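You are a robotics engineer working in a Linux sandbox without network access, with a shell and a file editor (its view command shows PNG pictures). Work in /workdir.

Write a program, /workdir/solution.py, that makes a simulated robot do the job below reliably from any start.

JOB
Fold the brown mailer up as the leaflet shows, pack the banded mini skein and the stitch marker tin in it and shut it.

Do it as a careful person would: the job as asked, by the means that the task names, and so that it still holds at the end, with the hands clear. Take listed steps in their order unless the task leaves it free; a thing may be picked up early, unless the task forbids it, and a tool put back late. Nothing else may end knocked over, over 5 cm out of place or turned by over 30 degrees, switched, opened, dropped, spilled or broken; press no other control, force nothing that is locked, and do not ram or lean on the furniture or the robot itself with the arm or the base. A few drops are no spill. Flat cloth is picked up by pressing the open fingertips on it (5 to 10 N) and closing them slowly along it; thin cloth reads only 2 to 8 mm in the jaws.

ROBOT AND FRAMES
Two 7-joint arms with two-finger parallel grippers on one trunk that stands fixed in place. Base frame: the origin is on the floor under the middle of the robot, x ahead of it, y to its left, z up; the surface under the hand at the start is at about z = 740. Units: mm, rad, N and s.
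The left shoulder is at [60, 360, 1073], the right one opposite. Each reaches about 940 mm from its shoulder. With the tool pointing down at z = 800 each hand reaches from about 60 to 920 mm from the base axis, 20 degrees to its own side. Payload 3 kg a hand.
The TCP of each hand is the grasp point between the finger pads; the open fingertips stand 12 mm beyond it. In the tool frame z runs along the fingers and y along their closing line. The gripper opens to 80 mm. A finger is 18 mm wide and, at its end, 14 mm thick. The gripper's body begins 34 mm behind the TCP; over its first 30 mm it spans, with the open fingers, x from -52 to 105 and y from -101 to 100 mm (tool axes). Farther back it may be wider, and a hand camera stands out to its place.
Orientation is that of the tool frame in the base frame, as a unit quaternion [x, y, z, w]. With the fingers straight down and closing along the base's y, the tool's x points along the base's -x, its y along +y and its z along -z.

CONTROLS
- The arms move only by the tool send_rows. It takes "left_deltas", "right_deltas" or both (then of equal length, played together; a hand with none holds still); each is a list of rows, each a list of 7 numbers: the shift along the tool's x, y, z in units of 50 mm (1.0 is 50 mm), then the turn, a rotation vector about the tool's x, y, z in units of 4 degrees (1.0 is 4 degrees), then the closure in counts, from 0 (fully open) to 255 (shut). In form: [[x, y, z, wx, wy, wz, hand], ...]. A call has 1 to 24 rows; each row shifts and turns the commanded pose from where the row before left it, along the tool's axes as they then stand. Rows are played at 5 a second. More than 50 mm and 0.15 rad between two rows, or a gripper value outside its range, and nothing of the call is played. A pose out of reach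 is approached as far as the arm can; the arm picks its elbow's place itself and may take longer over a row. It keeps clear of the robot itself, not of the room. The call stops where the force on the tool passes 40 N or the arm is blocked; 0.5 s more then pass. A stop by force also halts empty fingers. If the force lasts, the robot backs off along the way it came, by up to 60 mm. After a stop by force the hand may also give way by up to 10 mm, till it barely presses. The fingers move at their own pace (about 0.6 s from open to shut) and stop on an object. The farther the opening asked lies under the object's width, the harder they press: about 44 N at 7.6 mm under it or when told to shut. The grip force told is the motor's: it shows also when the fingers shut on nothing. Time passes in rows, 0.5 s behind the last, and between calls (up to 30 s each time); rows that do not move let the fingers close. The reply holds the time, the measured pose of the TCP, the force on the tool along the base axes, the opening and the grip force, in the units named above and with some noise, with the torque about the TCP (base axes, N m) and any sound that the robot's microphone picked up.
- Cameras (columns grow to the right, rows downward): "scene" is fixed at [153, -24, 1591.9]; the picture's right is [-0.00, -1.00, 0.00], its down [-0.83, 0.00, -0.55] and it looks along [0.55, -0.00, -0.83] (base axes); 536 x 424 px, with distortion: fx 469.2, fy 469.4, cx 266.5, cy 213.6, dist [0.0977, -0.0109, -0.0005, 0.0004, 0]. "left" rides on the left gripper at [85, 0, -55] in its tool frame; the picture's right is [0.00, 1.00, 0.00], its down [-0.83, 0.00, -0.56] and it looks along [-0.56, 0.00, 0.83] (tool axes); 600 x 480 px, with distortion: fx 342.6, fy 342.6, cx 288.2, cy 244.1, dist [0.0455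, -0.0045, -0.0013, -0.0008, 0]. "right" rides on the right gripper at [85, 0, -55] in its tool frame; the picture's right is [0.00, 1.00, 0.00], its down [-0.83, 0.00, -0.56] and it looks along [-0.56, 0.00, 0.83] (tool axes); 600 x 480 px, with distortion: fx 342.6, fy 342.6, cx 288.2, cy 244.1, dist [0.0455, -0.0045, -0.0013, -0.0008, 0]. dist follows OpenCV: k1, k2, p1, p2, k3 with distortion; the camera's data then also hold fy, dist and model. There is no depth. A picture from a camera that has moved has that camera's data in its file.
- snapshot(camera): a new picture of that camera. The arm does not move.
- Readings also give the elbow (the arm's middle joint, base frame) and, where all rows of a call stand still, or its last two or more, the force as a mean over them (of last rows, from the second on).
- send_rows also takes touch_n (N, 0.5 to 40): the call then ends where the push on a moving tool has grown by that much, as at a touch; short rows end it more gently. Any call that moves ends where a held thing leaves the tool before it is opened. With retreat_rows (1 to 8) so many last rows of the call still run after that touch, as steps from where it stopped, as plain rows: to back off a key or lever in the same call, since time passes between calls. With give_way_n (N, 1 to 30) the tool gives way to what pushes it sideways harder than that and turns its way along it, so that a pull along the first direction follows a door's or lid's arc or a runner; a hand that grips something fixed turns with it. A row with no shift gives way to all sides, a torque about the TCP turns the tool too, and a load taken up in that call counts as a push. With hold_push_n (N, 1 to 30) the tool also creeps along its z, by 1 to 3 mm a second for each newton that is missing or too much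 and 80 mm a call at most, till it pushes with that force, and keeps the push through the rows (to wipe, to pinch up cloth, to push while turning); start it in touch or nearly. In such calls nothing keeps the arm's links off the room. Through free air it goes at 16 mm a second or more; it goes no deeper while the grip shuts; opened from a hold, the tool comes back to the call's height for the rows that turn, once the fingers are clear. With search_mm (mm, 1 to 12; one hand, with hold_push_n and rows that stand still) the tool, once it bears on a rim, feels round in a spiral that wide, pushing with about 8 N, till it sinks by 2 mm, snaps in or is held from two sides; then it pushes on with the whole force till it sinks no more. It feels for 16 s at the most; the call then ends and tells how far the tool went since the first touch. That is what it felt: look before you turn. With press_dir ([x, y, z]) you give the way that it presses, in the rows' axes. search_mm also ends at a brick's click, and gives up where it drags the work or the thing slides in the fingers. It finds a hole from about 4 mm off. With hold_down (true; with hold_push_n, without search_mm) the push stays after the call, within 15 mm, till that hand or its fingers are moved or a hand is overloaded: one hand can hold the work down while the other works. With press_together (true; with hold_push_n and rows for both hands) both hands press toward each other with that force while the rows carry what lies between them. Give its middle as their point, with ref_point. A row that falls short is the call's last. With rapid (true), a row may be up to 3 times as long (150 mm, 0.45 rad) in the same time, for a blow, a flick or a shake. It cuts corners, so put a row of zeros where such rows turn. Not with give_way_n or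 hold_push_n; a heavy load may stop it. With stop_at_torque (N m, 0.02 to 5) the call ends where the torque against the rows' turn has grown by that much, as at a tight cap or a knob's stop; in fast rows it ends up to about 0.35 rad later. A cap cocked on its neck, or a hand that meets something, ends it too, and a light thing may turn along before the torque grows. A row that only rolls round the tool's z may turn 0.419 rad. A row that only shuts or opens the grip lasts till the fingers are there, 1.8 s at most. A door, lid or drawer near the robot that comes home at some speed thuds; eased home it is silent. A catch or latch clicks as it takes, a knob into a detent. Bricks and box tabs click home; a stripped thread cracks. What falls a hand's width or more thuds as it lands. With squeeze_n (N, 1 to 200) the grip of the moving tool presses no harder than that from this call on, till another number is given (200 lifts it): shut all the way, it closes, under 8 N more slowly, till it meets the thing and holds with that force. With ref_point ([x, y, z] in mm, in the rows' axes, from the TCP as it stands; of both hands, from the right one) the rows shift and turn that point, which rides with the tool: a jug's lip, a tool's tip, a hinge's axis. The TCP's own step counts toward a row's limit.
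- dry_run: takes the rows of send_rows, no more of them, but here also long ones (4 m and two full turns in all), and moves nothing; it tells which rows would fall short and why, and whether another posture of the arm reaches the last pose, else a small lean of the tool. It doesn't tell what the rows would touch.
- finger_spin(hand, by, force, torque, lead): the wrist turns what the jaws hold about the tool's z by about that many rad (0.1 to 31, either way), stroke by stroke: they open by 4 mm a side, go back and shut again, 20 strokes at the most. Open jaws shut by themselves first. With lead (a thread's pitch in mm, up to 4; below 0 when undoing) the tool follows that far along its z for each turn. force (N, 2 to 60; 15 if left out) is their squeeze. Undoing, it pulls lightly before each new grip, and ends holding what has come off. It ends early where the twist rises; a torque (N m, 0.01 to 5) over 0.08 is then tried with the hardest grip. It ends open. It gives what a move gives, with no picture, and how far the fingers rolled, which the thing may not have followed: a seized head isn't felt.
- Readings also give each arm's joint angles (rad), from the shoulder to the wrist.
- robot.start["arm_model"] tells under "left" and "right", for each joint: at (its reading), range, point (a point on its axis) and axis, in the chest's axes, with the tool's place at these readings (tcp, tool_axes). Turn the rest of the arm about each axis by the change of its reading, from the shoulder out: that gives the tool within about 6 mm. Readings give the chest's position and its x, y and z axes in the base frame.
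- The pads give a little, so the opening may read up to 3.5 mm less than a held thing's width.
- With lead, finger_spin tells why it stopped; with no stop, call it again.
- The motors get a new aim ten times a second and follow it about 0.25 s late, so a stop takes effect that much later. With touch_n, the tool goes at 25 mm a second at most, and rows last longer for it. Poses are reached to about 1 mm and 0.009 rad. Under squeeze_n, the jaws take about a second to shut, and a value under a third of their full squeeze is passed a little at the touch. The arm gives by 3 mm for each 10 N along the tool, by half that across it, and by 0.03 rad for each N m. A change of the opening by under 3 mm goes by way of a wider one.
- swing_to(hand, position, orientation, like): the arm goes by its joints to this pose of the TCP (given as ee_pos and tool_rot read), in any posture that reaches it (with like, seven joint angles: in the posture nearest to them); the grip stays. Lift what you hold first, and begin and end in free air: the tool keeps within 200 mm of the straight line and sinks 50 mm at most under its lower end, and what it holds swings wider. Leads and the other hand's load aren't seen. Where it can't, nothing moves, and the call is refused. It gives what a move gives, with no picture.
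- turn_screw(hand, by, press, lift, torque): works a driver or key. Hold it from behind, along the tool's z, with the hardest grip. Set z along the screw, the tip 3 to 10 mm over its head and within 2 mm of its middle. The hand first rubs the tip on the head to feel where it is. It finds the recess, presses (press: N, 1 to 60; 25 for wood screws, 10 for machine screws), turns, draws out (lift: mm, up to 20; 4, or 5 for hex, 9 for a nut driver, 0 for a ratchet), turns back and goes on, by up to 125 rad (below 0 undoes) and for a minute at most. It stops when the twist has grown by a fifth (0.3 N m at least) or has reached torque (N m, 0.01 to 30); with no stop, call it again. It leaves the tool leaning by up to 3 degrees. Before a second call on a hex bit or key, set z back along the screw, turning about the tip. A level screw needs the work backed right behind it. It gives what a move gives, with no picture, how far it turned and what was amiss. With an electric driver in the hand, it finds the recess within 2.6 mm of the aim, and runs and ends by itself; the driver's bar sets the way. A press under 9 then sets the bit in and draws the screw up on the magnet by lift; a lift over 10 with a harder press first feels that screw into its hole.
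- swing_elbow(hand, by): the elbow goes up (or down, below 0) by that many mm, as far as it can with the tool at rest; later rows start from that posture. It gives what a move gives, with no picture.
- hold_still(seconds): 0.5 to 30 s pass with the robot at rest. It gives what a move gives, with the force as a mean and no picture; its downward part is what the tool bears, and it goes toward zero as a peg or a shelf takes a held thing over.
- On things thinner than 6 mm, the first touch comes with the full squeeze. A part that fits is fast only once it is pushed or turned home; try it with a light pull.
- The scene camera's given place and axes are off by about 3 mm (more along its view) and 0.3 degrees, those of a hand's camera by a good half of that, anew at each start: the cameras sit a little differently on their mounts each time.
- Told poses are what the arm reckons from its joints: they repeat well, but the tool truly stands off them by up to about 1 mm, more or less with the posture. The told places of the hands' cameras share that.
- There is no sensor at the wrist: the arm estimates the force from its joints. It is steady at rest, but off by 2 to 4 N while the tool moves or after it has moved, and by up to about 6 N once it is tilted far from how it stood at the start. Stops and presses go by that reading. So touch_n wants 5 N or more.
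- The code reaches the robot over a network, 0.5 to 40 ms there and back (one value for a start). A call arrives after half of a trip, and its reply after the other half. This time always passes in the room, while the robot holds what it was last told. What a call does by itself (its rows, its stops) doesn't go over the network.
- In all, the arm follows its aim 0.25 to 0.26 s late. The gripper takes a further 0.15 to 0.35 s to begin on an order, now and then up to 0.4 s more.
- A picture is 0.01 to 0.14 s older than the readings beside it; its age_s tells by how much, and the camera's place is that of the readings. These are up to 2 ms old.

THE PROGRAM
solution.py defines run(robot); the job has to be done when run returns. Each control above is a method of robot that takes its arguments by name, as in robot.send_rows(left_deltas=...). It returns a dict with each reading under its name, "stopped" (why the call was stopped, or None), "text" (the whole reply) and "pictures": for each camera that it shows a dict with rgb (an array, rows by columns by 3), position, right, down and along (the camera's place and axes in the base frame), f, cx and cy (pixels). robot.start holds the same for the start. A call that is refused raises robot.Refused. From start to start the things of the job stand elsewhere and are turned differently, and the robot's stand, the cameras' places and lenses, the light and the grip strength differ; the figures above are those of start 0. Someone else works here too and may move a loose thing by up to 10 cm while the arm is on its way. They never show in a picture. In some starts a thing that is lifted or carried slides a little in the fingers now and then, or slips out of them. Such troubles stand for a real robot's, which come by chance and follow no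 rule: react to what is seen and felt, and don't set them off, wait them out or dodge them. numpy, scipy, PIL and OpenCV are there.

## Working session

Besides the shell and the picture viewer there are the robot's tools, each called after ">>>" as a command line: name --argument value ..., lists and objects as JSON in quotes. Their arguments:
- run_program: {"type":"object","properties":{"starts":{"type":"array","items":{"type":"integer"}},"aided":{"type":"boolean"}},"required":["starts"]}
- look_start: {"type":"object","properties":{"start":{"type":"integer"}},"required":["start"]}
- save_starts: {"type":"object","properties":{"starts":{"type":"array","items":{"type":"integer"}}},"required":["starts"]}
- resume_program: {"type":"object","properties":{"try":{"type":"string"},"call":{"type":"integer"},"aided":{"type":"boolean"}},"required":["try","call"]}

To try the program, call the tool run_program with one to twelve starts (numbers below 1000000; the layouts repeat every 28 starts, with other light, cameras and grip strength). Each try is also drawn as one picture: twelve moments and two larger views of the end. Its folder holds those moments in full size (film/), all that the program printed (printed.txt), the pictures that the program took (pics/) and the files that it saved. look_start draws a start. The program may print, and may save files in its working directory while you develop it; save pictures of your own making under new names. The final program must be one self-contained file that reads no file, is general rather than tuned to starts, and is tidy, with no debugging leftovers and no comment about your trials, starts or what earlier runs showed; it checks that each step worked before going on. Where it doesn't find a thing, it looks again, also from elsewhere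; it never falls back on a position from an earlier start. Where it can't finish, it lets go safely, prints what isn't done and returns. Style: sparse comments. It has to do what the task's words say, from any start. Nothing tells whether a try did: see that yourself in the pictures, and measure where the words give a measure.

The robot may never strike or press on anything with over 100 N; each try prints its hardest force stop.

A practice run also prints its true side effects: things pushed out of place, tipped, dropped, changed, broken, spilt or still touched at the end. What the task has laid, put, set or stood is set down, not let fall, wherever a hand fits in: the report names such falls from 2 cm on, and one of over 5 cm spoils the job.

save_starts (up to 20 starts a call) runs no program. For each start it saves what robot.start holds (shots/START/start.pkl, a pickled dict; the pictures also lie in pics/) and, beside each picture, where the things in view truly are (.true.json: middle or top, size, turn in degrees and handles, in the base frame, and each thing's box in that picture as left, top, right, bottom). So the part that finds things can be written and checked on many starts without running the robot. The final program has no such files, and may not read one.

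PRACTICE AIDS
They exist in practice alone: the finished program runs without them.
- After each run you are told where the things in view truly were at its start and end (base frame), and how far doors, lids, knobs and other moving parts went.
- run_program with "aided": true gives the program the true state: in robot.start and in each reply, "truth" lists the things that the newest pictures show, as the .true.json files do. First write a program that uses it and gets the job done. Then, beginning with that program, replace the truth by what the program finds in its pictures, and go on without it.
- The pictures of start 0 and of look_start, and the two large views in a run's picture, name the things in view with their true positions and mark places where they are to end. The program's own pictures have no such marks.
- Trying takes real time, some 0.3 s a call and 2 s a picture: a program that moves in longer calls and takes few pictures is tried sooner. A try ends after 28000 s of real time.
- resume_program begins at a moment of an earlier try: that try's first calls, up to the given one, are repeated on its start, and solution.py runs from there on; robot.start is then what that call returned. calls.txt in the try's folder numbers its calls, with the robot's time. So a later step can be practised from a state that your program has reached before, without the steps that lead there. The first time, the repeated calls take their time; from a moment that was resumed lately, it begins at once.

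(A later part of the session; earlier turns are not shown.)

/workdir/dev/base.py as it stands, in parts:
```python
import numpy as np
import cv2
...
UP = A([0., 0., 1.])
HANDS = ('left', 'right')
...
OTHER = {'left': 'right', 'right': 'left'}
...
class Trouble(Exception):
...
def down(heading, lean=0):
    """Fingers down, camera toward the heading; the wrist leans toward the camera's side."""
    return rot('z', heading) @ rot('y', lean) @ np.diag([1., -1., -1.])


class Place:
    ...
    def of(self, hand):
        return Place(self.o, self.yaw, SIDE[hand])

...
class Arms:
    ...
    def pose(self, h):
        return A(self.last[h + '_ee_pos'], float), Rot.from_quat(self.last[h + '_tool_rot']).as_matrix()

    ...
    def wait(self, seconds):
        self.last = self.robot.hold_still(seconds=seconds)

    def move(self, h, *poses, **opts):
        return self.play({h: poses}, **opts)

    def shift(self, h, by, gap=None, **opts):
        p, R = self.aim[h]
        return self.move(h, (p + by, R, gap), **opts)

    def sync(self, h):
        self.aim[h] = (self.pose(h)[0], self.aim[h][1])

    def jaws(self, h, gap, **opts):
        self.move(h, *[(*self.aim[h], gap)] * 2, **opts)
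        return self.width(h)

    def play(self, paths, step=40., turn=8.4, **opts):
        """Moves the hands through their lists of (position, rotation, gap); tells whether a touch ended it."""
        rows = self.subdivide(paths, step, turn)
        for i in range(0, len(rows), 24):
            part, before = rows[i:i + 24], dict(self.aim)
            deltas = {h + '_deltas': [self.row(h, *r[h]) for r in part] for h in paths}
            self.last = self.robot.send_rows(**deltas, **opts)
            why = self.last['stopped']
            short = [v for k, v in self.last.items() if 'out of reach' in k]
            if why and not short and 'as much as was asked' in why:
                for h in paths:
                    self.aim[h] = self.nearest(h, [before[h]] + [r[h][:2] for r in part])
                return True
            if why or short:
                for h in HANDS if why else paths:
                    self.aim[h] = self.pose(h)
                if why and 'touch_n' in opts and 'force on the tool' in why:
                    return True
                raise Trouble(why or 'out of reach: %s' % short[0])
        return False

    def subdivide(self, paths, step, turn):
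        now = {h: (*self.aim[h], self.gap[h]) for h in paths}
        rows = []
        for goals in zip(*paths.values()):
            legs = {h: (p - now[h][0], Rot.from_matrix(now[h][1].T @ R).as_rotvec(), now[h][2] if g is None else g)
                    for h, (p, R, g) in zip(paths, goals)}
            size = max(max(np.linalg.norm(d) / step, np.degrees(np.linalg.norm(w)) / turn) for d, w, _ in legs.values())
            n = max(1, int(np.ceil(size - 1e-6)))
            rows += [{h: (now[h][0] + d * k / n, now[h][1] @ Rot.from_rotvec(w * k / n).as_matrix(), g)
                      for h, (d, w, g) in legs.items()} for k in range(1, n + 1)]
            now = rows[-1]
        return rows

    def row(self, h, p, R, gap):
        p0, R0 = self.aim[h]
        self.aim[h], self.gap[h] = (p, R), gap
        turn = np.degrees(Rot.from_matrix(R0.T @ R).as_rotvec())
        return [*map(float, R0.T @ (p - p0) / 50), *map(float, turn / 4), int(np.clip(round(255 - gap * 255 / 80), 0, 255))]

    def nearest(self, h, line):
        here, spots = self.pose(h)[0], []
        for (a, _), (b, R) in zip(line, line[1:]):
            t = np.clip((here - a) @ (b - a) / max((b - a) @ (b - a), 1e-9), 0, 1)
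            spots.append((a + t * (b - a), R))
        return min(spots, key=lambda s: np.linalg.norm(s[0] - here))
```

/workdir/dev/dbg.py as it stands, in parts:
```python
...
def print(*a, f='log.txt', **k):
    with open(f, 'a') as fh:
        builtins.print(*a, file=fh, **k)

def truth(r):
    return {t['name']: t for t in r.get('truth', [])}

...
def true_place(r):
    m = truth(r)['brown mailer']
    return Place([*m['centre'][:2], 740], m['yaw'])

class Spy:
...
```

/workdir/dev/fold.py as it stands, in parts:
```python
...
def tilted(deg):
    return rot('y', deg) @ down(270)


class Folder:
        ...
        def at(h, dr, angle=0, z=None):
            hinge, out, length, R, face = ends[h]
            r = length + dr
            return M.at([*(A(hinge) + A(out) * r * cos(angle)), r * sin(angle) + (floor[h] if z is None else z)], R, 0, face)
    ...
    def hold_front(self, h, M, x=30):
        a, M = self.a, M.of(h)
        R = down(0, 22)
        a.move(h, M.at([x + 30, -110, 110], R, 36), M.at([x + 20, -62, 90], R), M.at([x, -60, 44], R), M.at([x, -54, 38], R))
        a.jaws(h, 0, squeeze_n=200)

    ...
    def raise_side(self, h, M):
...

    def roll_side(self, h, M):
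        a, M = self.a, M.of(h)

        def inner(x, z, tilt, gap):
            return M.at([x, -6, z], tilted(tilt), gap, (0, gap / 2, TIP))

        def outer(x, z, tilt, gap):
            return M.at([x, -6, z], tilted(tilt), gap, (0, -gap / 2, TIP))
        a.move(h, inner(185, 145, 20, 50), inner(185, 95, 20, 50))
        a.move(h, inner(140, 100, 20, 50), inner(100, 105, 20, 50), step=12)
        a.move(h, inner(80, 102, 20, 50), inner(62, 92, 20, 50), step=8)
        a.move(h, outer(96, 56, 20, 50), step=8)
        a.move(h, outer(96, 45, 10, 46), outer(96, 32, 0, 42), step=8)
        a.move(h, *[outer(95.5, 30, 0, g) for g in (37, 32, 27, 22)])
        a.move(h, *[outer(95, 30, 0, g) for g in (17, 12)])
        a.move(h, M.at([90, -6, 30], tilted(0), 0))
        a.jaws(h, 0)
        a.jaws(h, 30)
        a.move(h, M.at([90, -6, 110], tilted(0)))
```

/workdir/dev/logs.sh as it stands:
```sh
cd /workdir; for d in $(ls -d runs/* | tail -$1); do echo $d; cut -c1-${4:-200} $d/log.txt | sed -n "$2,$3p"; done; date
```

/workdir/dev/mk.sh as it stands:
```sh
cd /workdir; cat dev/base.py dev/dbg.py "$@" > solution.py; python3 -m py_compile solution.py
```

```bash
cd /workdir && python3 - <<'E'
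s=open('dev/fold.py').read()
s=s.replace("    def roll_side(self, h, M):\n        a, M = self.a, M.of(h)\n","    def roll_side(self, h, M, prop):\n        a, M = self.a, M.of(h)\n")
s=s.replace('''        a.move(h, outer(96, 45, 10, 46)''','''        o, N, R = OTHER[h], M.of(OTHER[h]), down(0, 55)
        a.jaws(o, 30)
        a.move(o, N.at([70, -58, 100], down(0, 22)), N.at([175, -30, 125], R, 80))
        if prop:
            a.move(o, N.at([175, 110, 125], R), N.at([120, 110, 118], R))
            a.move(o, N.at([120, 23, 118], R), step=4)
        a.move(h, outer(96, 45, 10, 46)''')
open('dev/fold.py','w').write(s)
E
cat > dev/e2.py <<'E'

def run(robot):
    robot = Spy(robot)
    a = Arms(robot); f = Folder(a)
    P = lambda: true_place(a.last)
    a.gap['left'] = 0
    try:
        f.roll_side('right', P(), True)
    except Trouble as e:
        print('TROUBLE', e)
E
sh dev/mk.sh dev/fold.py dev/e2.py
```

```text
(no output)
```

>>> resume_program --try "runs/034_start55" --call 105 --aided true

```text
start 55: the program ran to its end; ended at 266 s after 10 calls; force stops 0; side effects: yarn box left dust is still touched; yarn box right side is still touched; yarn box right inner is still touched; picture: runs/035_start55/film.png
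truly, at the start (base frame, mm): brown mailer middle [535.0, -109.0, 741.0], turned -112.0 degrees; banded mini skein middle [793.0, 150.0, 752.0], turned 133.0 degrees; brown mailer inside top [539.0, -110.0, 743.0], turned -112.0 degrees; stitch marker tin middle [324.0, -184.0, 749.0], turned -124.0 degrees; brown mailer left inner wall middle [609.0, 77.0, 741.0], turned to 0.0 degrees (shut 90.0, open 0.0); brown mailer left wall top middle [596.0, 43.0, 741.0], turned to 0.0 degrees (shut 90.0, open 0.0); brown mailer left front ear middle [497.0, 29.0, 741.0], turned to -0.0 degrees (shut 90.0, open 0.0); brown mailer left outer wall middle [582.0, 9.0, 741.0], turned to -0.0 degrees (shut 90.0, open 0.0); brown mailer right inner wall middle [461.0, -295.0, 741.0], turned to 0.0 degrees (shut 90.0, open 0.0); brown mailer left back ear middle [657.0, -35.0, 741.0], turned to 0.0 degrees (shut 90.0, open 0.0); brown mailer right back ear middle [573.0, -246.0, 741.0], turned to 0.0 degrees (shut 90.0, open 0.0); brown mailer right wall top middle [475.0, -261.0, 741.0], turned to 0.0 degrees (shut 90.0, open 0.0); brown mailer right outer wall middle [488.0, -227.0, 741.0], turned to -0.0 degrees (shut 90.0, open 0.0); brown mailer right lid wing middle [657.0, -272.0, 741.0], turned to 0.0 degrees (shut 90.0, open 0.0); brown mailer front wall middle [454.0, -77.0, 741.0], turned to 0.0 degrees (shut 90.0, open 0.0); brown mailer right front ear middle [413.0, -183.0, 741.0], turned to -0.0 degrees (shut 90.0, open 0.0)
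truly, at the end (base frame, mm): brown mailer middle [524.0, -88.0, 742.0], turned -109.0 degrees; brown mailer inside top [527.0, -89.0, 743.0], turned -109.0 degrees; stitch marker tin middle [314.0, -180.0, 749.0], turned -125.0 degrees; brown mailer right inner wall middle [499.0, -159.0, 778.0], turned to 64.1 degrees (shut 90.0, open 0.0); brown mailer right outer wall middle [493.0, -177.0, 775.0], turned to 89.1 degrees (shut 90.0, open 0.0); brown mailer right front ear middle [466.0, -163.0, 774.0], turned to 89.5 degrees (shut 90.0, open 0.0); brown mailer right wall top middle [494.0, -174.0, 808.0], turned to 94.6 degrees (shut 90.0, open 0.0); brown mailer left lid wing middle [618.0, -7.0, 860.0], turned to 1.6 degrees (shut 90.0, open 0.0); brown mailer front wall middle [472.0, -70.0, 775.0], turned to 89.3 degrees (shut 90.0, open 0.0); brown mailer left back ear middle [582.0, -9.0, 773.0], turned to 82.1 degrees (shut 90.0, open 0.0); brown mailer back wall middle [574.0, -105.0, 775.0], turned to 91.0 degrees (shut 90.0, open 0.0); brown mailer left front ear middle [523.0, 6.0, 774.0], turned to 93.3 degrees (shut 90.0, open 0.0); brown mailer left outer wall middle [564.0, 33.0, 742.0], turned to 0.0 degrees (shut 90.0, open 0.0); brown mailer left wall top middle [576.0, 67.0, 742.0], turned to 1.1 degrees (shut 90.0, open 0.0); brown mailer lid middle [584.0, -108.0, 860.0], turned to -13.8 degrees (shut 90.0, open 0.0); brown mailer left inner wall middle [588.0, 101.0, 750.0], turned to 13.4 degrees (shut 90.0, open 0.0)
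truly, parts that move: brown mailer left inner wall turns from 90 (shut) to 0 (open) degrees: 0 at the start, 0 to 13.6 on the way, 13.4 at the end; brown mailer left wall top turns from 90 (shut) to 0 (open) degrees: 0 at the start, 0 to 1.2 on the way, 1.1 at the end; brown mailer left front ear turns from 90 (shut) to 0 (open) degrees: -0 at the start, -0 to 93.6 on the way, 93.3 at the end; brown mailer left outer wall turns from 90 (shut) to 0 (open) degrees: -0 at the start, -0 to 3.3 on the way, 0 at the end; brown mailer right inner wall turns from 90 (shut) to 0 (open) degrees: 0 at the start, 0 to 64.1 on the way, 64.1 at the end; brown mailer left back ear turns from 90 (shut) to 0 (open) degrees: 0 at the start, 0 to 82.3 on the way, 82.1 at the end; brown mailer right back ear turns from 90 (shut) to 0 (open) degrees: 0 at the start, 0 to 93.3 on the way, 89.4 at the end; brown mailer right wall top turns from 90 (shut) to 0 (open) degrees: 0 at the start, -3.8 to 94.6 on the way, 94.6 at the end
```

```bash
cd /workdir && sh dev/logs.sh 1 1 60 260
```

```text
runs/035_start55
1 248s roll_side r(208 -7 87.2)F(2 -0 1)w49.3 F=90 B=71 lfe=94 lbe=82 rfe=92 rbe=83 lo=2 lt=1 ro=45 rt=1 ri=20 | 525 -87 745 y-111 t2 
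2 250s roll_side r(123 -6 96.3)F(2 -2 -0)w49.3 F=90 B=71 lfe=94 lbe=82 rfe=92 rbe=87 lo=2 lt=1 ro=84 rt=3 ri=25 | 525 -87 745 y-111 t2 
3 252s roll_side r(87 -6 83.8)F(4 -1 1)w49.3 F=90 B=71 lfe=94 lbe=82 rfe=92 rbe=91 lo=2 lt=1 ro=90 rt=16 ri=52 | 526 -86 745 y-111 t2 
4 253s roll_side r(74 -7 65.6)F(2 -2 4)w49.6 F=90 B=71 lfe=94 lbe=82 rfe=92 rbe=93 lo=2 lt=1 ro=90 rt=42 ri=56 | 526 -86 744 y-111 t2 
5 255s roll_side l(-44 -55 38.2)F(-1 -1 -0)w29.6 F=90 B=71 lfe=94 lbe=82 rfe=92 rbe=93 lt=1 ro=90 rt=40 ri=53 | 526 -84 741 y-111 t0 
6 256s roll_side l(-173 -31 122.4)F(-2 1 -1)w80.0 F=90 B=71 lid=-16 lfe=94 rfe=92 rbe=93 lt=1 li=14 ro=90 rt=40 ri=52 | 526 -84 741 y-111 t0 
7 258s roll_side l(-118 109 115.0)F(-3 -2 -0)w80.0 F=90 B=71 lid=-16 tuck=15 lbe=82 rfe=92 rbe=92 ro=90 rt=40 ri=53 | 526 -84 741 y-111 t0 
8 263s roll_side l(-116 25 115.9)F(-1 2 -2)w80.0 F=90 B=92 lid=-14 lfe=94 lbe=82 rfe=92 rbe=90 ro=90 rt=40 ri=52 lw=2 | 525 -83 741 y-110 t0 
9 264s roll_side r(76 -6 32.3)F(2 0 2)w42.0 F=89 B=91 lfe=93 lbe=82 rfe=92 rbe=89 ro=88 rt=83 ri=59 lw=2 | 524 -85 741 y-109 t0 
10 266s roll_side r(83 -8 30.4)F(1 -2 0)w25.2 F=89 B=91 lfe=93 lbe=82 rfe=90 rbe=89 ro=89 rt=95 ri=64 lw=2 | 524 -88 742 y-109 t0 stopped in row 4 (right hand): the held thing left the tool; the commanded pose is now the measured one
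TROUBLE stopped in row 4 (right hand): the held thing left the tool; the commanded pose is now the measured one
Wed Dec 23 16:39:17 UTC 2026
```

```bash
cd /workdir && python3 - <<'E'
s=open('dev/base.py').read()
i,j=s.index("    def play("),s.index("    def subdivide(")
s=s[:i]+'''    def play(self, paths, step=40., turn=8.4, carry=False, **opts):
        """Moves the hands through their lists of (position, rotation, gap); tells whether a touch ended it."""
        rows = self.subdivide(paths, step, turn)
        while rows:
            part, rows, before = rows[:24], rows[24:], dict(self.aim)
            deltas = {h + '_deltas': [self.row(h, *r[h]) for r in part] for h in paths}
            self.last = self.robot.send_rows(**deltas, **opts)
            why = self.last['stopped'] or ''
            short = [v for k, v in self.last.items() if 'out of reach' in k]
            if 'as much as was asked' in why and not short:
                for h in paths:
                    self.aim[h] = self.nearest(h, [before[h]] + [r[h][:2] for r in part])
                return True
            if not (why or short):
                continue
            for h in HANDS if why else paths:
                self.aim[h] = self.pose(h)
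            if 'touch_n' in opts and 'force on the tool' in why:
                return True
            if short or carry or 'left the tool' not in why:
                raise Trouble(why or 'out of reach: %s' % short[0])
            done = re.search(r'row (\\d+)', why)
            rest = (part[int(done[1]):] if done else []) + rows or part[-1:]
            rows = self.subdivide({h: [r[h] for r in rest] for h in paths}, step, turn)
        return False

'''+s[j:]
s=s.replace("import numpy as np","import re\nimport numpy as np",1)
open('dev/base.py','w').write(s)
s=open('dev/fold.py').read()
s=s.replace('''        a.move(h, *[outer(95.5, 30, 0, g) for g in (37, 32, 27, 22)])
        a.move(h, *[outer(95, 30, 0, g) for g in (17, 12)])
        a.move(h, M.at([90, -6, 30], tilted(0), 0))
        a.jaws(h, 0)
        a.jaws(h, 30)
        a.move(h, M.at([90, -6, 110], tilted(0)))
''','''        a.move(h, outer(96, 30, 0, 28), step=3)
        a.move(h, M.at([90, -6, 29], tilted(0), 0), step=3)
        a.jaws(h, 0)
        a.jaws(h, 30)
        a.move(h, M.at([90, -6, 110], tilted(0)), M.at([200, -60, 120], down(315)))
        if prop:
            a.move(o, N.at([125, 50, 120], R), N.at([190, 50, 125], R), N.at([250, -20, 100], down(0)))
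''')
open('dev/fold.py','w').write(s)
E
cat > dev/e2.py <<'E'

def run(robot):
    robot = Spy(robot)
    a = Arms(robot); f = Folder(a)
    P = lambda: true_place(a.last)
    a.gap['left'] = 0
    try:
        f.roll_side('right', P(), True)
        f.hold_front('right', P(), 45)
        f.raise_side('left', P())
        f.roll_side('left', P(), False)
    except Trouble as e:
        print('TROUBLE', e)
E
sh dev/mk.sh dev/fold.py dev/e2.py
```

```text
(no output)
```

>>> resume_program --try "runs/034_start55" --call 105 --aided true

```text
start 55: the program ran to its end; ended at 324 s after 39 calls; force stops 0; side effects: none; picture: runs/036_start55/film.png
truly, at the start (base frame, mm): brown mailer middle [535.0, -109.0, 741.0], turned -112.0 degrees; banded mini skein middle [793.0, 150.0, 752.0], turned 133.0 degrees; brown mailer inside top [539.0, -110.0, 743.0], turned -112.0 degrees; stitch marker tin middle [324.0, -184.0, 749.0], turned -124.0 degrees; brown mailer left inner wall middle [609.0, 77.0, 741.0], turned to 0.0 degrees (shut 90.0, open 0.0); brown mailer left wall top middle [596.0, 43.0, 741.0], turned to 0.0 degrees (shut 90.0, open 0.0); brown mailer left front ear middle [497.0, 29.0, 741.0], turned to -0.0 degrees (shut 90.0, open 0.0); brown mailer left outer wall middle [582.0, 9.0, 741.0], turned to -0.0 degrees (shut 90.0, open 0.0); brown mailer right inner wall middle [461.0, -295.0, 741.0], turned to 0.0 degrees (shut 90.0, open 0.0); brown mailer left back ear middle [657.0, -35.0, 741.0], turned to 0.0 degrees (shut 90.0, open 0.0); brown mailer right back ear middle [573.0, -246.0, 741.0], turned to 0.0 degrees (shut 90.0, open 0.0); brown mailer right wall top middle [475.0, -261.0, 741.0], turned to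 0.0 degrees (shut 90.0, open 0.0); brown mailer right outer wall middle [488.0, -227.0, 741.0], turned to -0.0 degrees (shut 90.0, open 0.0); brown mailer right lid wing middle [657.0, -272.0, 741.0], turned to 0.0 degrees (shut 90.0, open 0.0); brown mailer front wall middle [454.0, -77.0, 741.0], turned to 0.0 degrees (shut 90.0, open 0.0); brown mailer right front ear middle [413.0, -183.0, 741.0], turned to -0.0 degrees (shut 90.0, open 0.0)
truly, at the end (base frame, mm): brown mailer middle [529.0, -85.0, 741.0], turned -109.0 degrees; banded mini skein middle [793.0, 150.0, 752.0], turned 133.0 degrees; brown mailer inside top [532.0, -86.0, 743.0], turned -109.0 degrees; stitch marker tin middle [314.0, -180.0, 749.0], turned -125.0 degrees; brown mailer right wall top middle [484.0, -215.0, 795.0], turned to 46.0 degrees (shut 90.0, open 0.0); brown mailer right inner wall middle [493.0, -187.0, 812.0], turned to 61.6 degrees (shut 90.0, open 0.0); brown mailer right outer wall middle [491.0, -194.0, 766.0], turned to 47.8 degrees (shut 90.0, open 0.0); brown mailer right lid wing middle [568.0, -211.0, 857.0], turned to 0.1 degrees (shut 90.0, open 0.0); brown mailer right front ear middle [470.0, -160.0, 774.0], turned to 89.1 degrees (shut 90.0, open 0.0); brown mailer left wall top middle [558.0, 1.0, 809.0], turned to 78.1 degrees (shut 90.0, open 0.0); brown mailer right back ear middle [530.0, -184.0, 776.0], turned to 82.6 degrees (shut 90.0, open 0.0); brown mailer left front ear middle [529.0, 10.0, 774.0], turned to 89.5 degrees (shut 90.0, open 0.0); brown mailer left outer wall middle [559.0, 4.0, 775.0], turned to 89.7 degrees (shut 90.0, open 0.0); brown mailer left inner wall middle [557.0, -3.0, 777.0], turned to 101.1 degrees (shut 90.0, open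 0.0); brown mailer left lid wing middle [637.0, -9.0, 857.0], turned to 1.3 degrees (shut 90.0, open 0.0); brown mailer front wall middle [477.0, -67.0, 775.0], turned to 88.8 degrees (shut 90.0, open 0.0)
truly, parts that move: brown mailer left inner wall turns from 90 (shut) to 0 (open) degrees: 0 at the start, -1.7 to 102.1 on the way, 101.1 at the end; brown mailer left wall top turns from 90 (shut) to 0 (open) degrees: 0 at the start, 0 to 78.1 on the way, 78.1 at the end; brown mailer left front ear turns from 90 (shut) to 0 (open) degrees: -0 at the start, -0 to 93.5 on the way, 89.5 at the end; brown mailer left outer wall turns from 90 (shut) to 0 (open) degrees: -0 at the start, -0 to 90.5 on the way, 89.7 at the end; brown mailer right inner wall turns from 90 (shut) to 0 (open) degrees: 0 at the start, 0 to 109.4 on the way, 61.6 at the end; brown mailer left back ear turns from 90 (shut) to 0 (open) degrees: 0 at the start, 0 to 91.1 on the way, 89.5 at the end; brown mailer right back ear turns from 90 (shut) to 0 (open) degrees: 0 at the start, 0 to 93.3 on the way, 82.6 at the end; brown mailer right wall top turns from 90 (shut) to 0 (open) degrees: 0 at the start, 0 to 91.2 on the way, 46 at the end
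```

```bash
cd /workdir && sh dev/logs.sh 1 8 60 260
```

```text
runs/036_start55
8 264s roll_side l(-116 27 116.1)F(-1 2 -1)w80.0 F=89 B=92 lid=-14 lfe=94 lbe=82 rfe=92 rbe=90 ro=90 rt=40 ri=52 lw=2 | 525 -83 741 y-109 t0 
9 266s roll_side r(76 -8 32.4)F(2 -2 2)w42.0 F=89 B=91 lid=-14 lfe=93 lbe=82 rfe=90 rbe=89 ro=88 rt=80 ri=62 lw=2 | 524 -85 741 y-108 t0 
10 267s roll_side r(82 -9 30.2)F(-1 -3 3)w28.4 F=89 B=91 lid=-14 lfe=93 lbe=82 rfe=90 rbe=89 ro=89 rt=91 ri=65 lw=2 | 524 -86 741 y-108 t0 
11 269s roll_side r(90 -8 30.6)F(1 -3 6)w9.0 F=89 B=91 lfe=93 lbe=82 rfe=90 rbe=90 li=13 ro=90 rt=71 ri=109 lw=6 | 527 -87 742 y-111 t0 
12 270s roll_side r(90 -8 30.6)F(1 -4 6)w9.0 F=89 B=91 lfe=93 lbe=82 rfe=90 rbe=90 li=13 ro=90 rt=71 ri=109 lw=6 | 527 -87 742 y-111 t0 
13 272s roll_side r(89 -8 30.6)F(0 -2 1)w29.9 F=89 B=91 lfe=93 lbe=82 rfe=90 rbe=90 li=13 ro=90 rt=69 ri=109 lw=2 | 524 -87 741 y-109 t0 
14 274s roll_side r(197 -66 120.1)F(-1 -3 2)w29.9 B=91 lid=-13 tuck=15 lfe=93 lbe=82 rfe=90 li=13 ro=90 rt=69 ri=109 lw=2 | 524 -87 741 y-109 t0 
15 277s roll_side l(-251 -12 96.8)F(-1 -0 0)w80.0 F=89 lid=-13 lfe=93 lbe=82 rfe=90 rbe=90 li=13 ro=90 rt=69 ri=109 lw=2 | 524 -87 741 y-109 t0 
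16 280s hold_front r(44 -54 38.2)F(2 -2 2)w36.0 F=89 B=91 lid=-13 lfe=93 rfe=90 rbe=90 li=13 ro=90 rt=69 ri=109 lw=2 | 524 -87 741 y-109 t0 
17 281s hold_front r(44 -55 38.3)F(2 -2 2)w2.6 F=90 B=90 lid=-14 lfe=93 rfe=89 rbe=89 li=13 ro=86 rt=51 ri=87 lw=1 | 525 -88 742 y-109 t0 
18 284s raise_side l(-221 -8 10.1)F(-1 -2 10)w49.6 F=90 B=90 lid=-14 lfe=93 lbe=82 rfe=89 rbe=89 li=13 ro=86 rt=52 ri=86 | 525 -88 742 y-109 t0 
19 287s raise_side l(-176 -8 46.1)F(-5 -0 0)w50.2 F=90 B=90 lid=-14 lfe=93 lbe=82 rfe=89 rbe=89 li=41 ro=86 rt=53 ri=86 lw=1 | 525 -89 742 y-109 t0 
20 288s raise_side l(-180 -8 44.3)F(-4 -1 2)w50.2 F=90 B=90 lid=-14 lfe=93 lbe=82 rfe=89 rbe=89 li=38 ro=86 rt=53 ri=86 lw=1 | 525 -89 742 y-109 t0 
21 293s raise_side l(-174 -8 43.1)F(1 -1 -1)w2.9 F=90 B=90 lid=-14 lfe=93 lbe=82 rfe=89 rbe=89 lo=8 li=50 ro=86 rt=53 ri=86 lw=1 | 526 -86 743 y-109 t1 
22 295s raise_side l(-148 -9 94.5)F(-0 -2 -4)w2.9 F=90 B=86 lid=-14 lfe=93 lbe=82 rfe=89 rbe=89 lo=43 li=27 ro=86 rt=53 ri=86 lw=1 | 527 -84 748 y-109 t4 
23 298s raise_side l(-92 -9 119.9)F(-4 -1 -6)w2.9 F=90 B=85 lid=-14 lfe=93 lbe=89 rfe=89 rbe=89 lo=87 li=-2 ro=86 rt=53 ri=86 lw=1 | 527 -84 750 y-109 t5 
24 300s raise_side F=90 B=85 lid=-14 lfe=93 lbe=89 rfe=89 rbe=89 lo=87 li=-1 ro=86 rt=54 ri=86 lw=1 | 527 -84 750 y-109 t5 
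25 302s raise_side l(-130 -9 110.5)F(-1 -2 -2)w2.9 F=90 B=85 lid=-14 lfe=93 lbe=84 rfe=89 rbe=89 lo=58 li=16 ro=86 rt=54 ri=86 lw=1 | 527 -84 750 y-109 t5 
26 304s raise_side l(-130 -8 110.1)F(-3 0 -0)w49.6 F=90 B=85 lid=-14 lfe=93 lbe=82 rfe=89 rbe=89 lo=49 li=14 ro=86 rt=54 ri=86 lw=1 | 527 -84 748 y-109 t4 
27 304s raise_side l(-130 -7 145.0)F(-1 1 1)w49.3 F=90 B=85 lid=-14 lfe=93 lbe=82 rfe=89 rbe=89 lo=45 li=14 ro=86 rt=54 ri=85 lw=1 | 526 -84 748 y-109 t4 
28 306s roll_side l(-208 -8 84.0)F(-2 -1 2)w49.3 F=90 B=85 lid=-14 lfe=93 lbe=82 rfe=89 rbe=89 lo=45 li=14 ro=86 rt=54 ri=85 lw=1 | 526 -84 748 y-109 t4 
29 308s roll_side l(-126 -9 93.8)F(-1 -1 1)w49.3 F=90 B=85 lid=-14 lfe=93 lbe=89 rfe=89 rbe=89 lo=85 li=16 ro=86 rt=54 ri=85 lw=1 | 526 -85 747 y-109 t4 
30 310s roll_side l(-89 -8 82.4)F(-5 -0 2)w49.3 F=90 B=85 lid=-14 lfe=93 lbe=91 rfe=89 rbe=89 lo=90 li=37 ro=86 rt=54 ri=85 lw=1 | 526 -86 747 y-109 t3 
31 311s roll_side l(-75 -8 63.5)F(-3 -1 3)w49.6 F=90 B=85 lid=-14 lfe=93 lbe=90 rfe=89 rbe=89 lo=90 li=36 ro=86 rt=55 ri=85 lw=1 | 526 -86 746 y-109 t3 
32 313s roll_side r(41 -59 39.4)F(1 -1 1)w29.6 F=90 B=85 lid=-14 lfe=93 lbe=89 rfe=89 rbe=89 lo=88 li=32 ro=85 rt=55 ri=82 lw=1 | 527 -90 741 y-107 t0 
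33 314s roll_side r(166 -39 125.2)F(1 -4 0)w79.8 F=90 B=85 lid=-14 lfe=93 lbe=89 rfe=89 lo=87 li=32 ro=51 rt=47 ri=63 lw=1 | 527 -92 741 y-107 t0 
34 316s roll_side l(-75 -11 30.4)F(-3 0 2)w41.8 F=89 B=85 lid=-14 lfe=91 lbe=89 rfe=89 lo=89 li=47 ro=50 rt=47 ri=63 lw=1 | 529 -85 741 y-109 t0 
35 317s roll_side l(-81 -11 28.2)F(-1 -0 1)w28.1 F=89 B=85 lid=-14 lfe=90 lbe=90 rfe=89 lo=89 li=61 ro=50 rt=47 ri=62 lw=1 | 529 -84 741 y-109 t0 
36 319s roll_side l(-91 -11 28.5)F(-0 1 3)w9.0 F=89 B=84 lfe=90 lbe=90 rfe=89 rbe=83 lo=90 li=102 ro=48 rt=46 ri=62 lw=1 | 529 -86 742 y-109 t1 
37 320s roll_side l(-91 -11 28.5)F(-0 0 5)w9.0 F=89 B=84 lfe=90 lbe=90 rfe=89 rbe=83 lo=90 li=102 ro=48 rt=46 ri=62 lw=1 | 529 -86 742 y-109 t0 
38 321s roll_side l(-90 -11 28.5)F(-1 -0 1)w30.2 F=89 B=84 lid=-15 lfe=90 lbe=90 rfe=89 lo=90 li=101 ro=48 rt=46 ri=62 lw=1 | 529 -85 741 y-109 t0 
39 324s roll_side l(-200 -65 117.8)F(-2 -1 1)w30.2 F=89 lid=-15 lfe=90 lbe=90 rfe=89 rbe=83 lo=90 li=101 ro=48 rt=46 ri=62 lw=1 | 529 -85 741 y-109 t0 
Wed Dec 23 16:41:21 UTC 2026
```

```bash
cd /workdir && python3 - <<'E'
s=open('dev/fold.py').read()
s=s.replace('''        a.jaws(h, 0)
        a.jaws(h, 30)
        a.move(h, M.at([90, -6, 110]''','''        a.jaws(h, 0)
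        a.jaws(h, 12.5)
        a.move(h, M.at([91.5, -6, 19], tilted(0)), step=.8, touch_n=8)
        a.move(h, *[(*a.aim[h], None)] * 8, hold_push_n=22)
        a.sync(h)
        a.jaws(h, 30)
        a.move(h, M.at([90, -6, 110]''')
open('dev/fold.py','w').write(s)
E
cat > dev/e2.py <<'E'

def run(robot):
    robot = Spy(robot)
    a = Arms(robot); f = Folder(a)
    P = lambda: true_place(a.last)
    a.gap['left'] = 0
    try:
        f.roll_side('right', P(), True)
        f.hold_front('right', P(), 45)
        f.raise_side('left', P())
        f.roll_side('left', P(), False)
    except Trouble as e:
        print('TROUBLE', e)
E
sh dev/mk.sh dev/fold.py dev/e2.py
```

```text
(no output)
```

>>> resume_program --try "runs/034_start55" --call 105 --aided true

```text
start 55: the program ran to its end; ended at 304 s after 26 calls; force stops 0; side effects: yarn box right side is still touched; yarn box left side is still touched; picture: runs/037_start55/film.png
truly, at the start (base frame, mm): brown mailer middle [535.0, -109.0, 741.0], turned -112.0 degrees; banded mini skein middle [793.0, 150.0, 752.0], turned 133.0 degrees; brown mailer inside top [539.0, -110.0, 743.0], turned -112.0 degrees; stitch marker tin middle [324.0, -184.0, 749.0], turned -124.0 degrees; brown mailer left inner wall middle [609.0, 77.0, 741.0], turned to 0.0 degrees (shut 90.0, open 0.0); brown mailer left wall top middle [596.0, 43.0, 741.0], turned to 0.0 degrees (shut 90.0, open 0.0); brown mailer left front ear middle [497.0, 29.0, 741.0], turned to -0.0 degrees (shut 90.0, open 0.0); brown mailer left outer wall middle [582.0, 9.0, 741.0], turned to -0.0 degrees (shut 90.0, open 0.0); brown mailer right inner wall middle [461.0, -295.0, 741.0], turned to 0.0 degrees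 (shut 90.0, open 0.0); brown mailer left back ear middle [657.0, -35.0, 741.0], turned to 0.0 degrees (shut 90.0, open 0.0); brown mailer right back ear middle [573.0, -246.0, 741.0], turned to 0.0 degrees (shut 90.0, open 0.0); brown mailer right wall top middle [475.0, -261.0, 741.0], turned to 0.0 degrees (shut 90.0, open 0.0); brown mailer right outer wall middle [488.0, -227.0, 741.0], turned to -0.0 degrees (shut 90.0, open 0.0); brown mailer right lid wing middle [657.0, -272.0, 741.0], turned to 0.0 degrees (shut 90.0, open 0.0); brown mailer front wall middle [454.0, -77.0, 741.0], turned to 0.0 degrees (shut 90.0, open 0.0); brown mailer right front ear middle [413.0, -183.0, 741.0], turned to -0.0 degrees (shut 90.0, open 0.0)
truly, at the end (base frame, mm): brown mailer middle [292.0, -134.0, 805.0], turned -57.0 degrees; banded mini skein middle [793.0, 150.0, 752.0], turned 133.0 degrees; brown mailer inside top [294.0, -132.0, 802.0], turned -57.0 degrees; stitch marker tin middle [313.0, -183.0, 749.0], turned -122.0 degrees; brown mailer left front ear middle [263.0, -54.0, 857.0], turned to 92.7 degrees (shut 90.0, open 0.0); brown mailer left outer wall middle [265.0, -36.0, 830.0], turned to 79.3 degrees (shut 90.0, open 0.0); brown mailer right outer wall middle [374.0, -203.0, 803.0], turned to 75.0 degrees (shut 90.0, open 0.0); brown mailer right front ear middle [360.0, -203.0, 833.0], turned to 90.0 degrees (shut 90.0, open 0.0); brown mailer right back ear middle [380.0, -182.0, 771.0], turned to 85.4 degrees (shut 90.0, open 0.0); brown mailer right wall top middle [406.0, -192.0, 814.0], turned to 44.4 degrees (shut 90.0, open 0.0); brown mailer right inner wall middle [390.0, -162.0, 820.0], turned to 59.6 degrees (shut 90.0, open 0.0);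 brown mailer front wall middle [306.0, -135.0, 867.0], turned to 88.4 degrees (shut 90.0, open 0.0); brown mailer back wall middle [333.0, -100.0, 760.0], turned to 78.6 degrees (shut 90.0, open 0.0); brown mailer right lid wing middle [462.0, -142.0, 747.0], turned to 1.3 degrees (shut 90.0, open 0.0); brown mailer lid middle [404.0, -54.0, 761.0], turned to -14.8 degrees (shut 90.0, open 0.0); brown mailer tuck flap middle [472.0, -9.0, 761.0], turned to 14.6 degrees (shut 90.0, open 0.0)
truly, parts that move: brown mailer left inner wall turns from 90 (shut) to 0 (open) degrees: 0 at the start, -7 to 13.5 on the way, 1.5 at the end; brown mailer left wall top turns from 90 (shut) to 0 (open) degrees: 0 at the start, 0 to 0 on the way, 0 at the end; brown mailer left front ear turns from 90 (shut) to 0 (open) degrees: -0 at the start, -0 to 93.5 on the way, 92.7 at the end; brown mailer left outer wall turns from 90 (shut) to 0 (open) degrees: -0 at the start, -0.7 to 79.3 on the way, 79.3 at the end; brown mailer right inner wall turns from 90 (shut) to 0 (open) degrees: 0 at the start, 0 to 110.6 on the way, 59.6 at the end; brown mailer left back ear turns from 90 (shut) to 0 (open) degrees: 0 at the start, 0 to 86.6 on the way, 86.6 at the end; brown mailer right back ear turns from 90 (shut) to 0 (open) degrees: 0 at the start, 0 to 93.3 on the way, 85.4 at the end; brown mailer right wall top turns from 90 (shut) to 0 (open) degrees: 0 at the start, 0 to 91.3 on the way, 44.4 at the end
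```

```bash
cd /workdir && sh dev/logs.sh 1 11 60 290 | sed -E 's/ (lfe|lbe|rfe|rbe|lid)=-?[0-9]+//g' | awk 'NR<13||NR>28'
```

```text
runs/037_start55
11 268s roll_side r(90 -7 30.9)F(0 -2 6)w9.0 F=89 B=91 li=13 ro=90 rt=70 ri=111 lw=5 | 526 -87 741 y-111 t0 
12 269s roll_side r(90 -7 30.9)F(1 -2 7)w9.0 F=89 B=91 li=13 ro=90 rt=70 ri=110 lw=5 | 526 -87 742 y-111 t0 
13 271s roll_side r(89 -7 31.1)F(-0 -1 2)w12.2 F=89 B=91 li=13 ro=90 rt=70 ri=106 lw=2 | 524 -88 742 y-110 t0 
14 273s roll_side r(88 -8 25.9)F(-0 -2 1)w13.0 F=89 B=91 li=13 ro=90 rt=70 ri=105 lw=2 | 524 -88 742 y-109 t0 touch
15 275s roll_side r(89 -7 25.5)F(4 -6 22)w13.0 F=89 B=91 li=13 ro=90 rt=70 ri=105 lw=3 | 524 -87 741 y-109 t0 
16 277s roll_side r(84 -7 26.0)F(-1 -2 3)w29.9 F=89 B=91 li=13 ro=88 rt=69 ri=91 lw=2 | 522 -91 741 y-109 t0 
17 279s roll_side r(64 -10 111.4)F(-0 -2 -0)w30.2 F=89 B=91 tuck=15 ro=87 rt=62 ri=85 | 379 -190 790 y-66 t20 
18 282s roll_side l(-226 337 96.9)F(-1 2 -1)w80.0 F=89 B=91 tuck=15 ro=87 rt=62 ri=84 | 379 -189 789 y-66 t20 
19 286s hold_front r(134 -17 29.7)F(-0 -2 2)w36.2 F=88 B=80 tuck=15 ro=52 rt=46 ri=60 | 311 -123 792 y-67 t71 
20 288s hold_front r(133 -17 29.8)F(-1 -2 2)w0.0 F=88 B=80 tuck=15 ro=52 rt=46 ri=60 | 311 -123 792 y-67 t71 
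21 293s raise_side l(-215 -37 10.0)F(-3 1 0)w49.9 F=88 B=80 li=12 ro=57 rt=46 ri=60 | 312 -119 802 y-74 t65 
```

```bash
cd /workdir && cat > dev/e2.py <<'E'

def run(robot):
    robot = Spy(robot)
    a = Arms(robot); f = Folder(a)
    P = lambda: true_place(a.last)
    h='right'
    try:
        a.jaws(h, 0, squeeze_n=8)
        for n in (10, 20, 28):
            a.move(h, *[(*a.aim[h], None)] * 6, hold_push_n=n)
            a.sync(h)
        a.jaws(h, 0, squeeze_n=200)
        a.jaws(h, 20)
        a.wait(2)
    except Trouble as e:
        print('TROUBLE', e)
E
sh dev/mk.sh dev/fold.py dev/e2.py
```

```text
(no output)
```

>>> resume_program --try "runs/037_start55" --call 117 --aided true

```text
start 55: the program ran to its end; ended at 281 s after 7 calls; force stops 0; side effects: yarn box left dust is still touched; yarn box right side is still touched; yarn box right inner is still touched; yarn box right roll is still touched; picture: runs/038_start55/film.png
truly, at the start (base frame, mm): brown mailer middle [535.0, -109.0, 741.0], turned -112.0 degrees; banded mini skein middle [793.0, 150.0, 752.0], turned 133.0 degrees; brown mailer inside top [539.0, -110.0, 743.0], turned -112.0 degrees; stitch marker tin middle [324.0, -184.0, 749.0], turned -124.0 degrees; brown mailer left inner wall middle [609.0, 77.0, 741.0], turned to 0.0 degrees (shut 90.0, open 0.0); brown mailer left wall top middle [596.0, 43.0, 741.0], turned to 0.0 degrees (shut 90.0, open 0.0); brown mailer left front ear middle [497.0, 29.0, 741.0], turned to -0.0 degrees (shut 90.0, open 0.0); brown mailer left outer wall middle [582.0, 9.0, 741.0], turned to -0.0 degrees (shut 90.0, open 0.0); brown mailer right inner wall middle [461.0, -295.0, 741.0], turned to 0.0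 degrees (shut 90.0, open 0.0); brown mailer left back ear middle [657.0, -35.0, 741.0], turned to 0.0 degrees (shut 90.0, open 0.0); brown mailer right back ear middle [573.0, -246.0, 741.0], turned to 0.0 degrees (shut 90.0, open 0.0); brown mailer right wall top middle [475.0, -261.0, 741.0], turned to 0.0 degrees (shut 90.0, open 0.0); brown mailer right outer wall middle [488.0, -227.0, 741.0], turned to -0.0 degrees (shut 90.0, open 0.0); brown mailer right lid wing middle [657.0, -272.0, 741.0], turned to 0.0 degrees (shut 90.0, open 0.0); brown mailer front wall middle [454.0, -77.0, 741.0], turned to 0.0 degrees (shut 90.0, open 0.0); brown mailer right front ear middle [413.0, -183.0, 741.0], turned to -0.0 degrees (shut 90.0, open 0.0)
truly, at the end (base frame, mm): brown mailer middle [523.0, -90.0, 741.0], turned -109.0 degrees; brown mailer inside top [527.0, -91.0, 743.0], turned -109.0 degrees; stitch marker tin middle [314.0, -180.0, 749.0], turned -125.0 degrees; brown mailer right inner wall middle [497.0, -166.0, 779.0], turned to 99.0 degrees (shut 90.0, open 0.0); brown mailer right outer wall middle [493.0, -178.0, 775.0], turned to 89.1 degrees (shut 90.0, open 0.0); brown mailer right front ear middle [465.0, -165.0, 774.0], turned to 89.5 degrees (shut 90.0, open 0.0); brown mailer right wall top middle [494.0, -176.0, 810.0], turned to 68.5 degrees (shut 90.0, open 0.0); brown mailer right back ear middle [522.0, -184.0, 773.0], turned to 89.5 degrees (shut 90.0, open 0.0); brown mailer left lid wing middle [617.0, -9.0, 860.0], turned to 1.4 degrees (shut 90.0, open 0.0); brown mailer left back ear middle [582.0, -11.0, 773.0], turned to 81.9 degrees (shut 90.0, open 0.0); brown mailer front wall middle [472.0, -72.0, 775.0], turned to 89.1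 degrees (shut 90.0, open 0.0); brown mailer back wall middle [574.0, -107.0, 775.0], turned to 91.2 degrees (shut 90.0, open 0.0); brown mailer right lid wing middle [548.0, -211.0, 860.0], turned to 0.1 degrees (shut 90.0, open 0.0); brown mailer left front ear middle [523.0, 4.0, 774.0], turned to 93.0 degrees (shut 90.0, open 0.0); brown mailer left outer wall middle [565.0, 30.0, 742.0], turned to 0.1 degrees (shut 90.0, open 0.0); brown mailer left wall top middle [577.0, 65.0, 742.0], turned to 1.0 degrees (shut 90.0, open 0.0)
truly, parts that move: brown mailer left inner wall turns from 90 (shut) to 0 (open) degrees: 0 at the start, 0 to 13.5 on the way, 13 at the end; brown mailer left wall top turns from 90 (shut) to 0 (open) degrees: 0 at the start, 0 to 1 on the way, 1 at the end; brown mailer left front ear turns from 90 (shut) to 0 (open) degrees: -0 at the start, -0 to 93.5 on the way, 93 at the end; brown mailer left outer wall turns from 90 (shut) to 0 (open) degrees: -0 at the start, -0 to 2.4 on the way, 0.1 at the end; brown mailer right inner wall turns from 90 (shut) to 0 (open) degrees: 0 at the start, 0 to 110.7 on the way, 99 at the end; brown mailer left back ear turns from 90 (shut) to 0 (open) degrees: 0 at the start, 0 to 82.3 on the way, 81.9 at the end; brown mailer right back ear turns from 90 (shut) to 0 (open) degrees: 0 at the start, 0 to 93.3 on the way, 89.5 at the end; brown mailer right wall top turns from 90 (shut) to 0 (open) degrees: 0 at the start, 0 to 91.3 on the way, 68.5 at the end
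```

```bash
cd /workdir && sh dev/logs.sh 1 1 60 290 | sed -E 's/ (lfe|lbe|rfe|rbe|lid)=-?[0-9]+//g'
```

```text
runs/038_start55
1 270s run r(90 -7 30.7)F(0 -2 7)w9.3 F=89 B=91 li=13 ro=90 rt=69 ri=111 lw=5 | 526 -87 742 y-111 t0 
2 271s run r(90 -7 30.7)F(0 -2 10)w9.3 F=89 B=91 li=13 ro=90 rt=69 ri=111 lw=5 | 526 -87 742 y-111 t0 
3 273s run r(90 -8 25.7)F(1 -2 19)w9.3 F=89 B=91 li=13 ro=90 rt=69 ri=111 lw=5 | 526 -87 742 y-110 t0 
4 275s run r(90 -8 25.5)F(3 -7 29)w9.3 F=89 B=91 li=13 ro=90 rt=70 ri=110 lw=5 | 526 -87 741 y-110 t0 
5 276s run r(90 -8 25.5)F(4 -7 29)w9.0 F=89 B=91 li=13 ro=90 rt=70 ri=110 lw=5 | 526 -87 741 y-110 t0 
6 278s run r(85 -7 25.9)F(-1 -1 2)w20.0 F=89 B=91 li=13 ro=89 rt=68 ri=99 lw=1 | 523 -90 741 y-109 t0 
7 281s run F=89 B=91 li=13 ro=89 rt=68 ri=99 lw=1 | 523 -90 741 y-109 t0 
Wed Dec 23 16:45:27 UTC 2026
```

```bash
cd /workdir && cat > dev/e2.py <<'E'

def run(robot):
    robot = Spy(robot)
    a = Arms(robot); f = Folder(a)
    P = lambda: true_place(a.last)
    h='right'
    def fine():
        T = truth(a.last)
        print('   ', [round(T['brown mailer right '+k]['now'],1) for k in ('outer wall','wall top','inner wall')])
    try:
        fine()
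        a.jaws(h, 14); fine()
        a.move(h, *[(*a.aim[h], None)] * 10, hold_push_n=15, hold_down=True); fine()
        a.move(h, *[(*a.aim[h], None)] * 3, *[(*a.aim[h], 0)] * 10, hold_push_n=15, hold_down=True, squeeze_n=20); fine()
        a.move(h, *[(*a.aim[h], 0)] * 8, hold_push_n=28, hold_down=True, squeeze_n=200); fine()
        a.move(h, *[(*a.aim[h], 0)] * 3, *[(*a.aim[h], 16)] * 15, hold_push_n=15, hold_down=True); fine()
        a.wait(3); fine()
        a.sync(h)
        a.jaws(h, 22)
        a.shift(h, UP*6)
        a.wait(2); fine()
    except Trouble as e:
        print('TROUBLE', e)
E
sh dev/mk.sh dev/fold.py dev/e2.py
```

```text
(no output)
```

>>> resume_program --try "runs/037_start55" --call 117 --aided true

```text
start 55: the program ran to its end; ended at 278 s after 4 calls; force stops 1, the hardest at 40 N; side effects: yarn box left dust is still touched; yarn box right side is still touched; yarn box right inner is still touched; yarn box right roll is still touched; picture: runs/039_start55/film.png
truly, at the start (base frame, mm): brown mailer middle [535.0, -109.0, 741.0], turned -112.0 degrees; banded mini skein middle [793.0, 150.0, 752.0], turned 133.0 degrees; brown mailer inside top [539.0, -110.0, 743.0], turned -112.0 degrees; stitch marker tin middle [324.0, -184.0, 749.0], turned -124.0 degrees; brown mailer left inner wall middle [609.0, 77.0, 741.0], turned to 0.0 degrees (shut 90.0, open 0.0); brown mailer left wall top middle [596.0, 43.0, 741.0], turned to 0.0 degrees (shut 90.0, open 0.0); brown mailer left front ear middle [497.0, 29.0, 741.0], turned to -0.0 degrees (shut 90.0, open 0.0); brown mailer left outer wall middle [582.0, 9.0, 741.0], turned to -0.0 degrees (shut 90.0, open 0.0); brown mailer right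 inner wall middle [461.0, -295.0, 741.0], turned to 0.0 degrees (shut 90.0, open 0.0); brown mailer left back ear middle [657.0, -35.0, 741.0], turned to 0.0 degrees (shut 90.0, open 0.0); brown mailer right back ear middle [573.0, -246.0, 741.0], turned to 0.0 degrees (shut 90.0, open 0.0); brown mailer right wall top middle [475.0, -261.0, 741.0], turned to 0.0 degrees (shut 90.0, open 0.0); brown mailer right outer wall middle [488.0, -227.0, 741.0], turned to -0.0 degrees (shut 90.0, open 0.0); brown mailer right lid wing middle [657.0, -272.0, 741.0], turned to 0.0 degrees (shut 90.0, open 0.0); brown mailer front wall middle [454.0, -77.0, 741.0], turned to 0.0 degrees (shut 90.0, open 0.0); brown mailer right front ear middle [413.0, -183.0, 741.0], turned to -0.0 degrees (shut 90.0, open 0.0)
truly, at the end (base frame, mm): brown mailer middle [526.0, -87.0, 742.0], turned -110.0 degrees; brown mailer inside top [530.0, -88.0, 743.0], turned -110.0 degrees; stitch marker tin middle [314.0, -180.0, 749.0], turned -125.0 degrees; brown mailer right inner wall middle [496.0, -168.0, 778.0], turned to 111.5 degrees (shut 90.0, open 0.0); brown mailer right outer wall middle [494.0, -174.0, 775.0], turned to 90.0 degrees (shut 90.0, open 0.0); brown mailer right front ear middle [466.0, -160.0, 774.0], turned to 89.6 degrees (shut 90.0, open 0.0); brown mailer right wall top middle [495.0, -171.0, 810.0], turned to 68.5 degrees (shut 90.0, open 0.0); brown mailer right back ear middle [522.0, -181.0, 773.0], turned to 89.6 degrees (shut 90.0, open 0.0); brown mailer left lid wing middle [619.0, -7.0, 860.0], turned to 4.2 degrees (shut 90.0, open 0.0); brown mailer left back ear middle [586.0, -9.0, 773.0], turned to 81.8 degrees (shut 90.0, open 0.0); brown mailer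 front wall middle [475.0, -68.0, 775.0], turned to 89.0 degrees (shut 90.0, open 0.0); brown mailer right lid wing middle [547.0, -208.0, 860.0], turned to 0.1 degrees (shut 90.0, open 0.0); brown mailer back wall middle [576.0, -105.0, 775.0], turned to 91.2 degrees (shut 90.0, open 0.0); brown mailer left front ear middle [528.0, 7.0, 774.0], turned to 93.0 degrees (shut 90.0, open 0.0); brown mailer left outer wall middle [570.0, 33.0, 742.0], turned to 0.0 degrees (shut 90.0, open 0.0); brown mailer left wall top middle [583.0, 67.0, 742.0], turned to 1.0 degrees (shut 90.0, open 0.0)
truly, parts that move: brown mailer left inner wall turns from 90 (shut) to 0 (open) degrees: 0 at the start, 0 to 0 on the way, 0 at the end; brown mailer left wall top turns from 90 (shut) to 0 (open) degrees: 0 at the start, 0 to 1 on the way, 1 at the end; brown mailer left front ear turns from 90 (shut) to 0 (open) degrees: -0 at the start, -0 to 93.1 on the way, 93 at the end; brown mailer left outer wall turns from 90 (shut) to 0 (open) degrees: -0 at the start, -0 to 0.4 on the way, 0 at the end; brown mailer right inner wall turns from 90 (shut) to 0 (open) degrees: 0 at the start, 0 to 111.5 on the way, 111.5 at the end; brown mailer left back ear turns from 90 (shut) to 0 (open) degrees: 0 at the start, 0 to 81.9 on the way, 81.8 at the end; brown mailer right back ear turns from 90 (shut) to 0 (open) degrees: 0 at the start, 0 to 89.6 on the way, 89.6 at the end; brown mailer right wall top turns from 90 (shut) to 0 (open) degrees: 0 at the start, 0 to 71.6 on the way, 68.5 at the end
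```

```bash
cd /workdir && sh dev/logs.sh 1 1 60 290 | sed -E 's/ (lfe|lbe|rfe|rbe|lid)=-?[0-9]+//g'
```

```text
runs/039_start55
    [90.0, 69.5, 110.5]
1 270s run r(87 -8 30.8)F(-0 -1 2)w14.2 F=89 B=91 ro=90 rt=71 ri=103 lw=2 | 523 -89 741 y-109 t0 
    [89.5, 71.0, 102.6]
2 273s run r(87 -8 25.6)F(3 -4 14)w14.5 F=89 B=91 ro=90 rt=72 ri=102 lw=2 | 524 -88 741 y-109 t0 
    [89.5, 71.6, 102.4]
3 277s run r(88 -8 25.5)F(2 -3 16)w13.0 F=89 B=91 ro=90 rt=71 ri=104 lw=4 | 525 -88 741 y-110 t0 
    [89.6, 70.8, 104.0]
4 278s run r(90 -8 25.9)F(-1 -3 3)w9.0 F=89 B=91 ro=90 rt=68 ri=112 lw=4 | 526 -87 742 y-110 t0 stopped in row 3 (right hand): the force on the tool passed its limit at 40 N (the readings are from after the stop); the commande
TROUBLE stopped in row 3 (right hand): the force on the tool passed its limit at 40 N (the readings are from after the stop); the commanded pose is now the measured one
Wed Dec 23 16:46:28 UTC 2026
```

```bash
cd /workdir && cat > dev/e2.py <<'E'

def run(robot):
    robot = Spy(robot)
    a = Arms(robot); f = Folder(a)
    P = lambda: true_place(a.last)
    h='right'
    def fine():
        T = truth(a.last)
        print('   ', [round(T['brown mailer right '+k]['now'],1) for k in ('outer wall','wall top','inner wall')])
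    try:
        fine()
        print(truth(a.last)['brown mailer right inner wall'])
        M = P()
        a.move(h, M.at([88, -6, 29], tilted(0), 17), step=3); fine()
        for g in (13.5, 10.3, 9.4):
            a.move(h, M.at([90, -6, 28], tilted(0), g), step=3)
            a.jaws(h, g); fine()
            a.move(h, *[(*a.aim[h], None)] * 10, hold_push_n=20); fine()
            a.sync(h)
            a.shift(h, UP*3); fine()
        a.jaws(h, 22)
        a.wait(2); fine()
    except Trouble as e:
        print('TROUBLE', e)
E
sh dev/mk.sh dev/fold.py dev/e2.py
```

```text
(no output)
```

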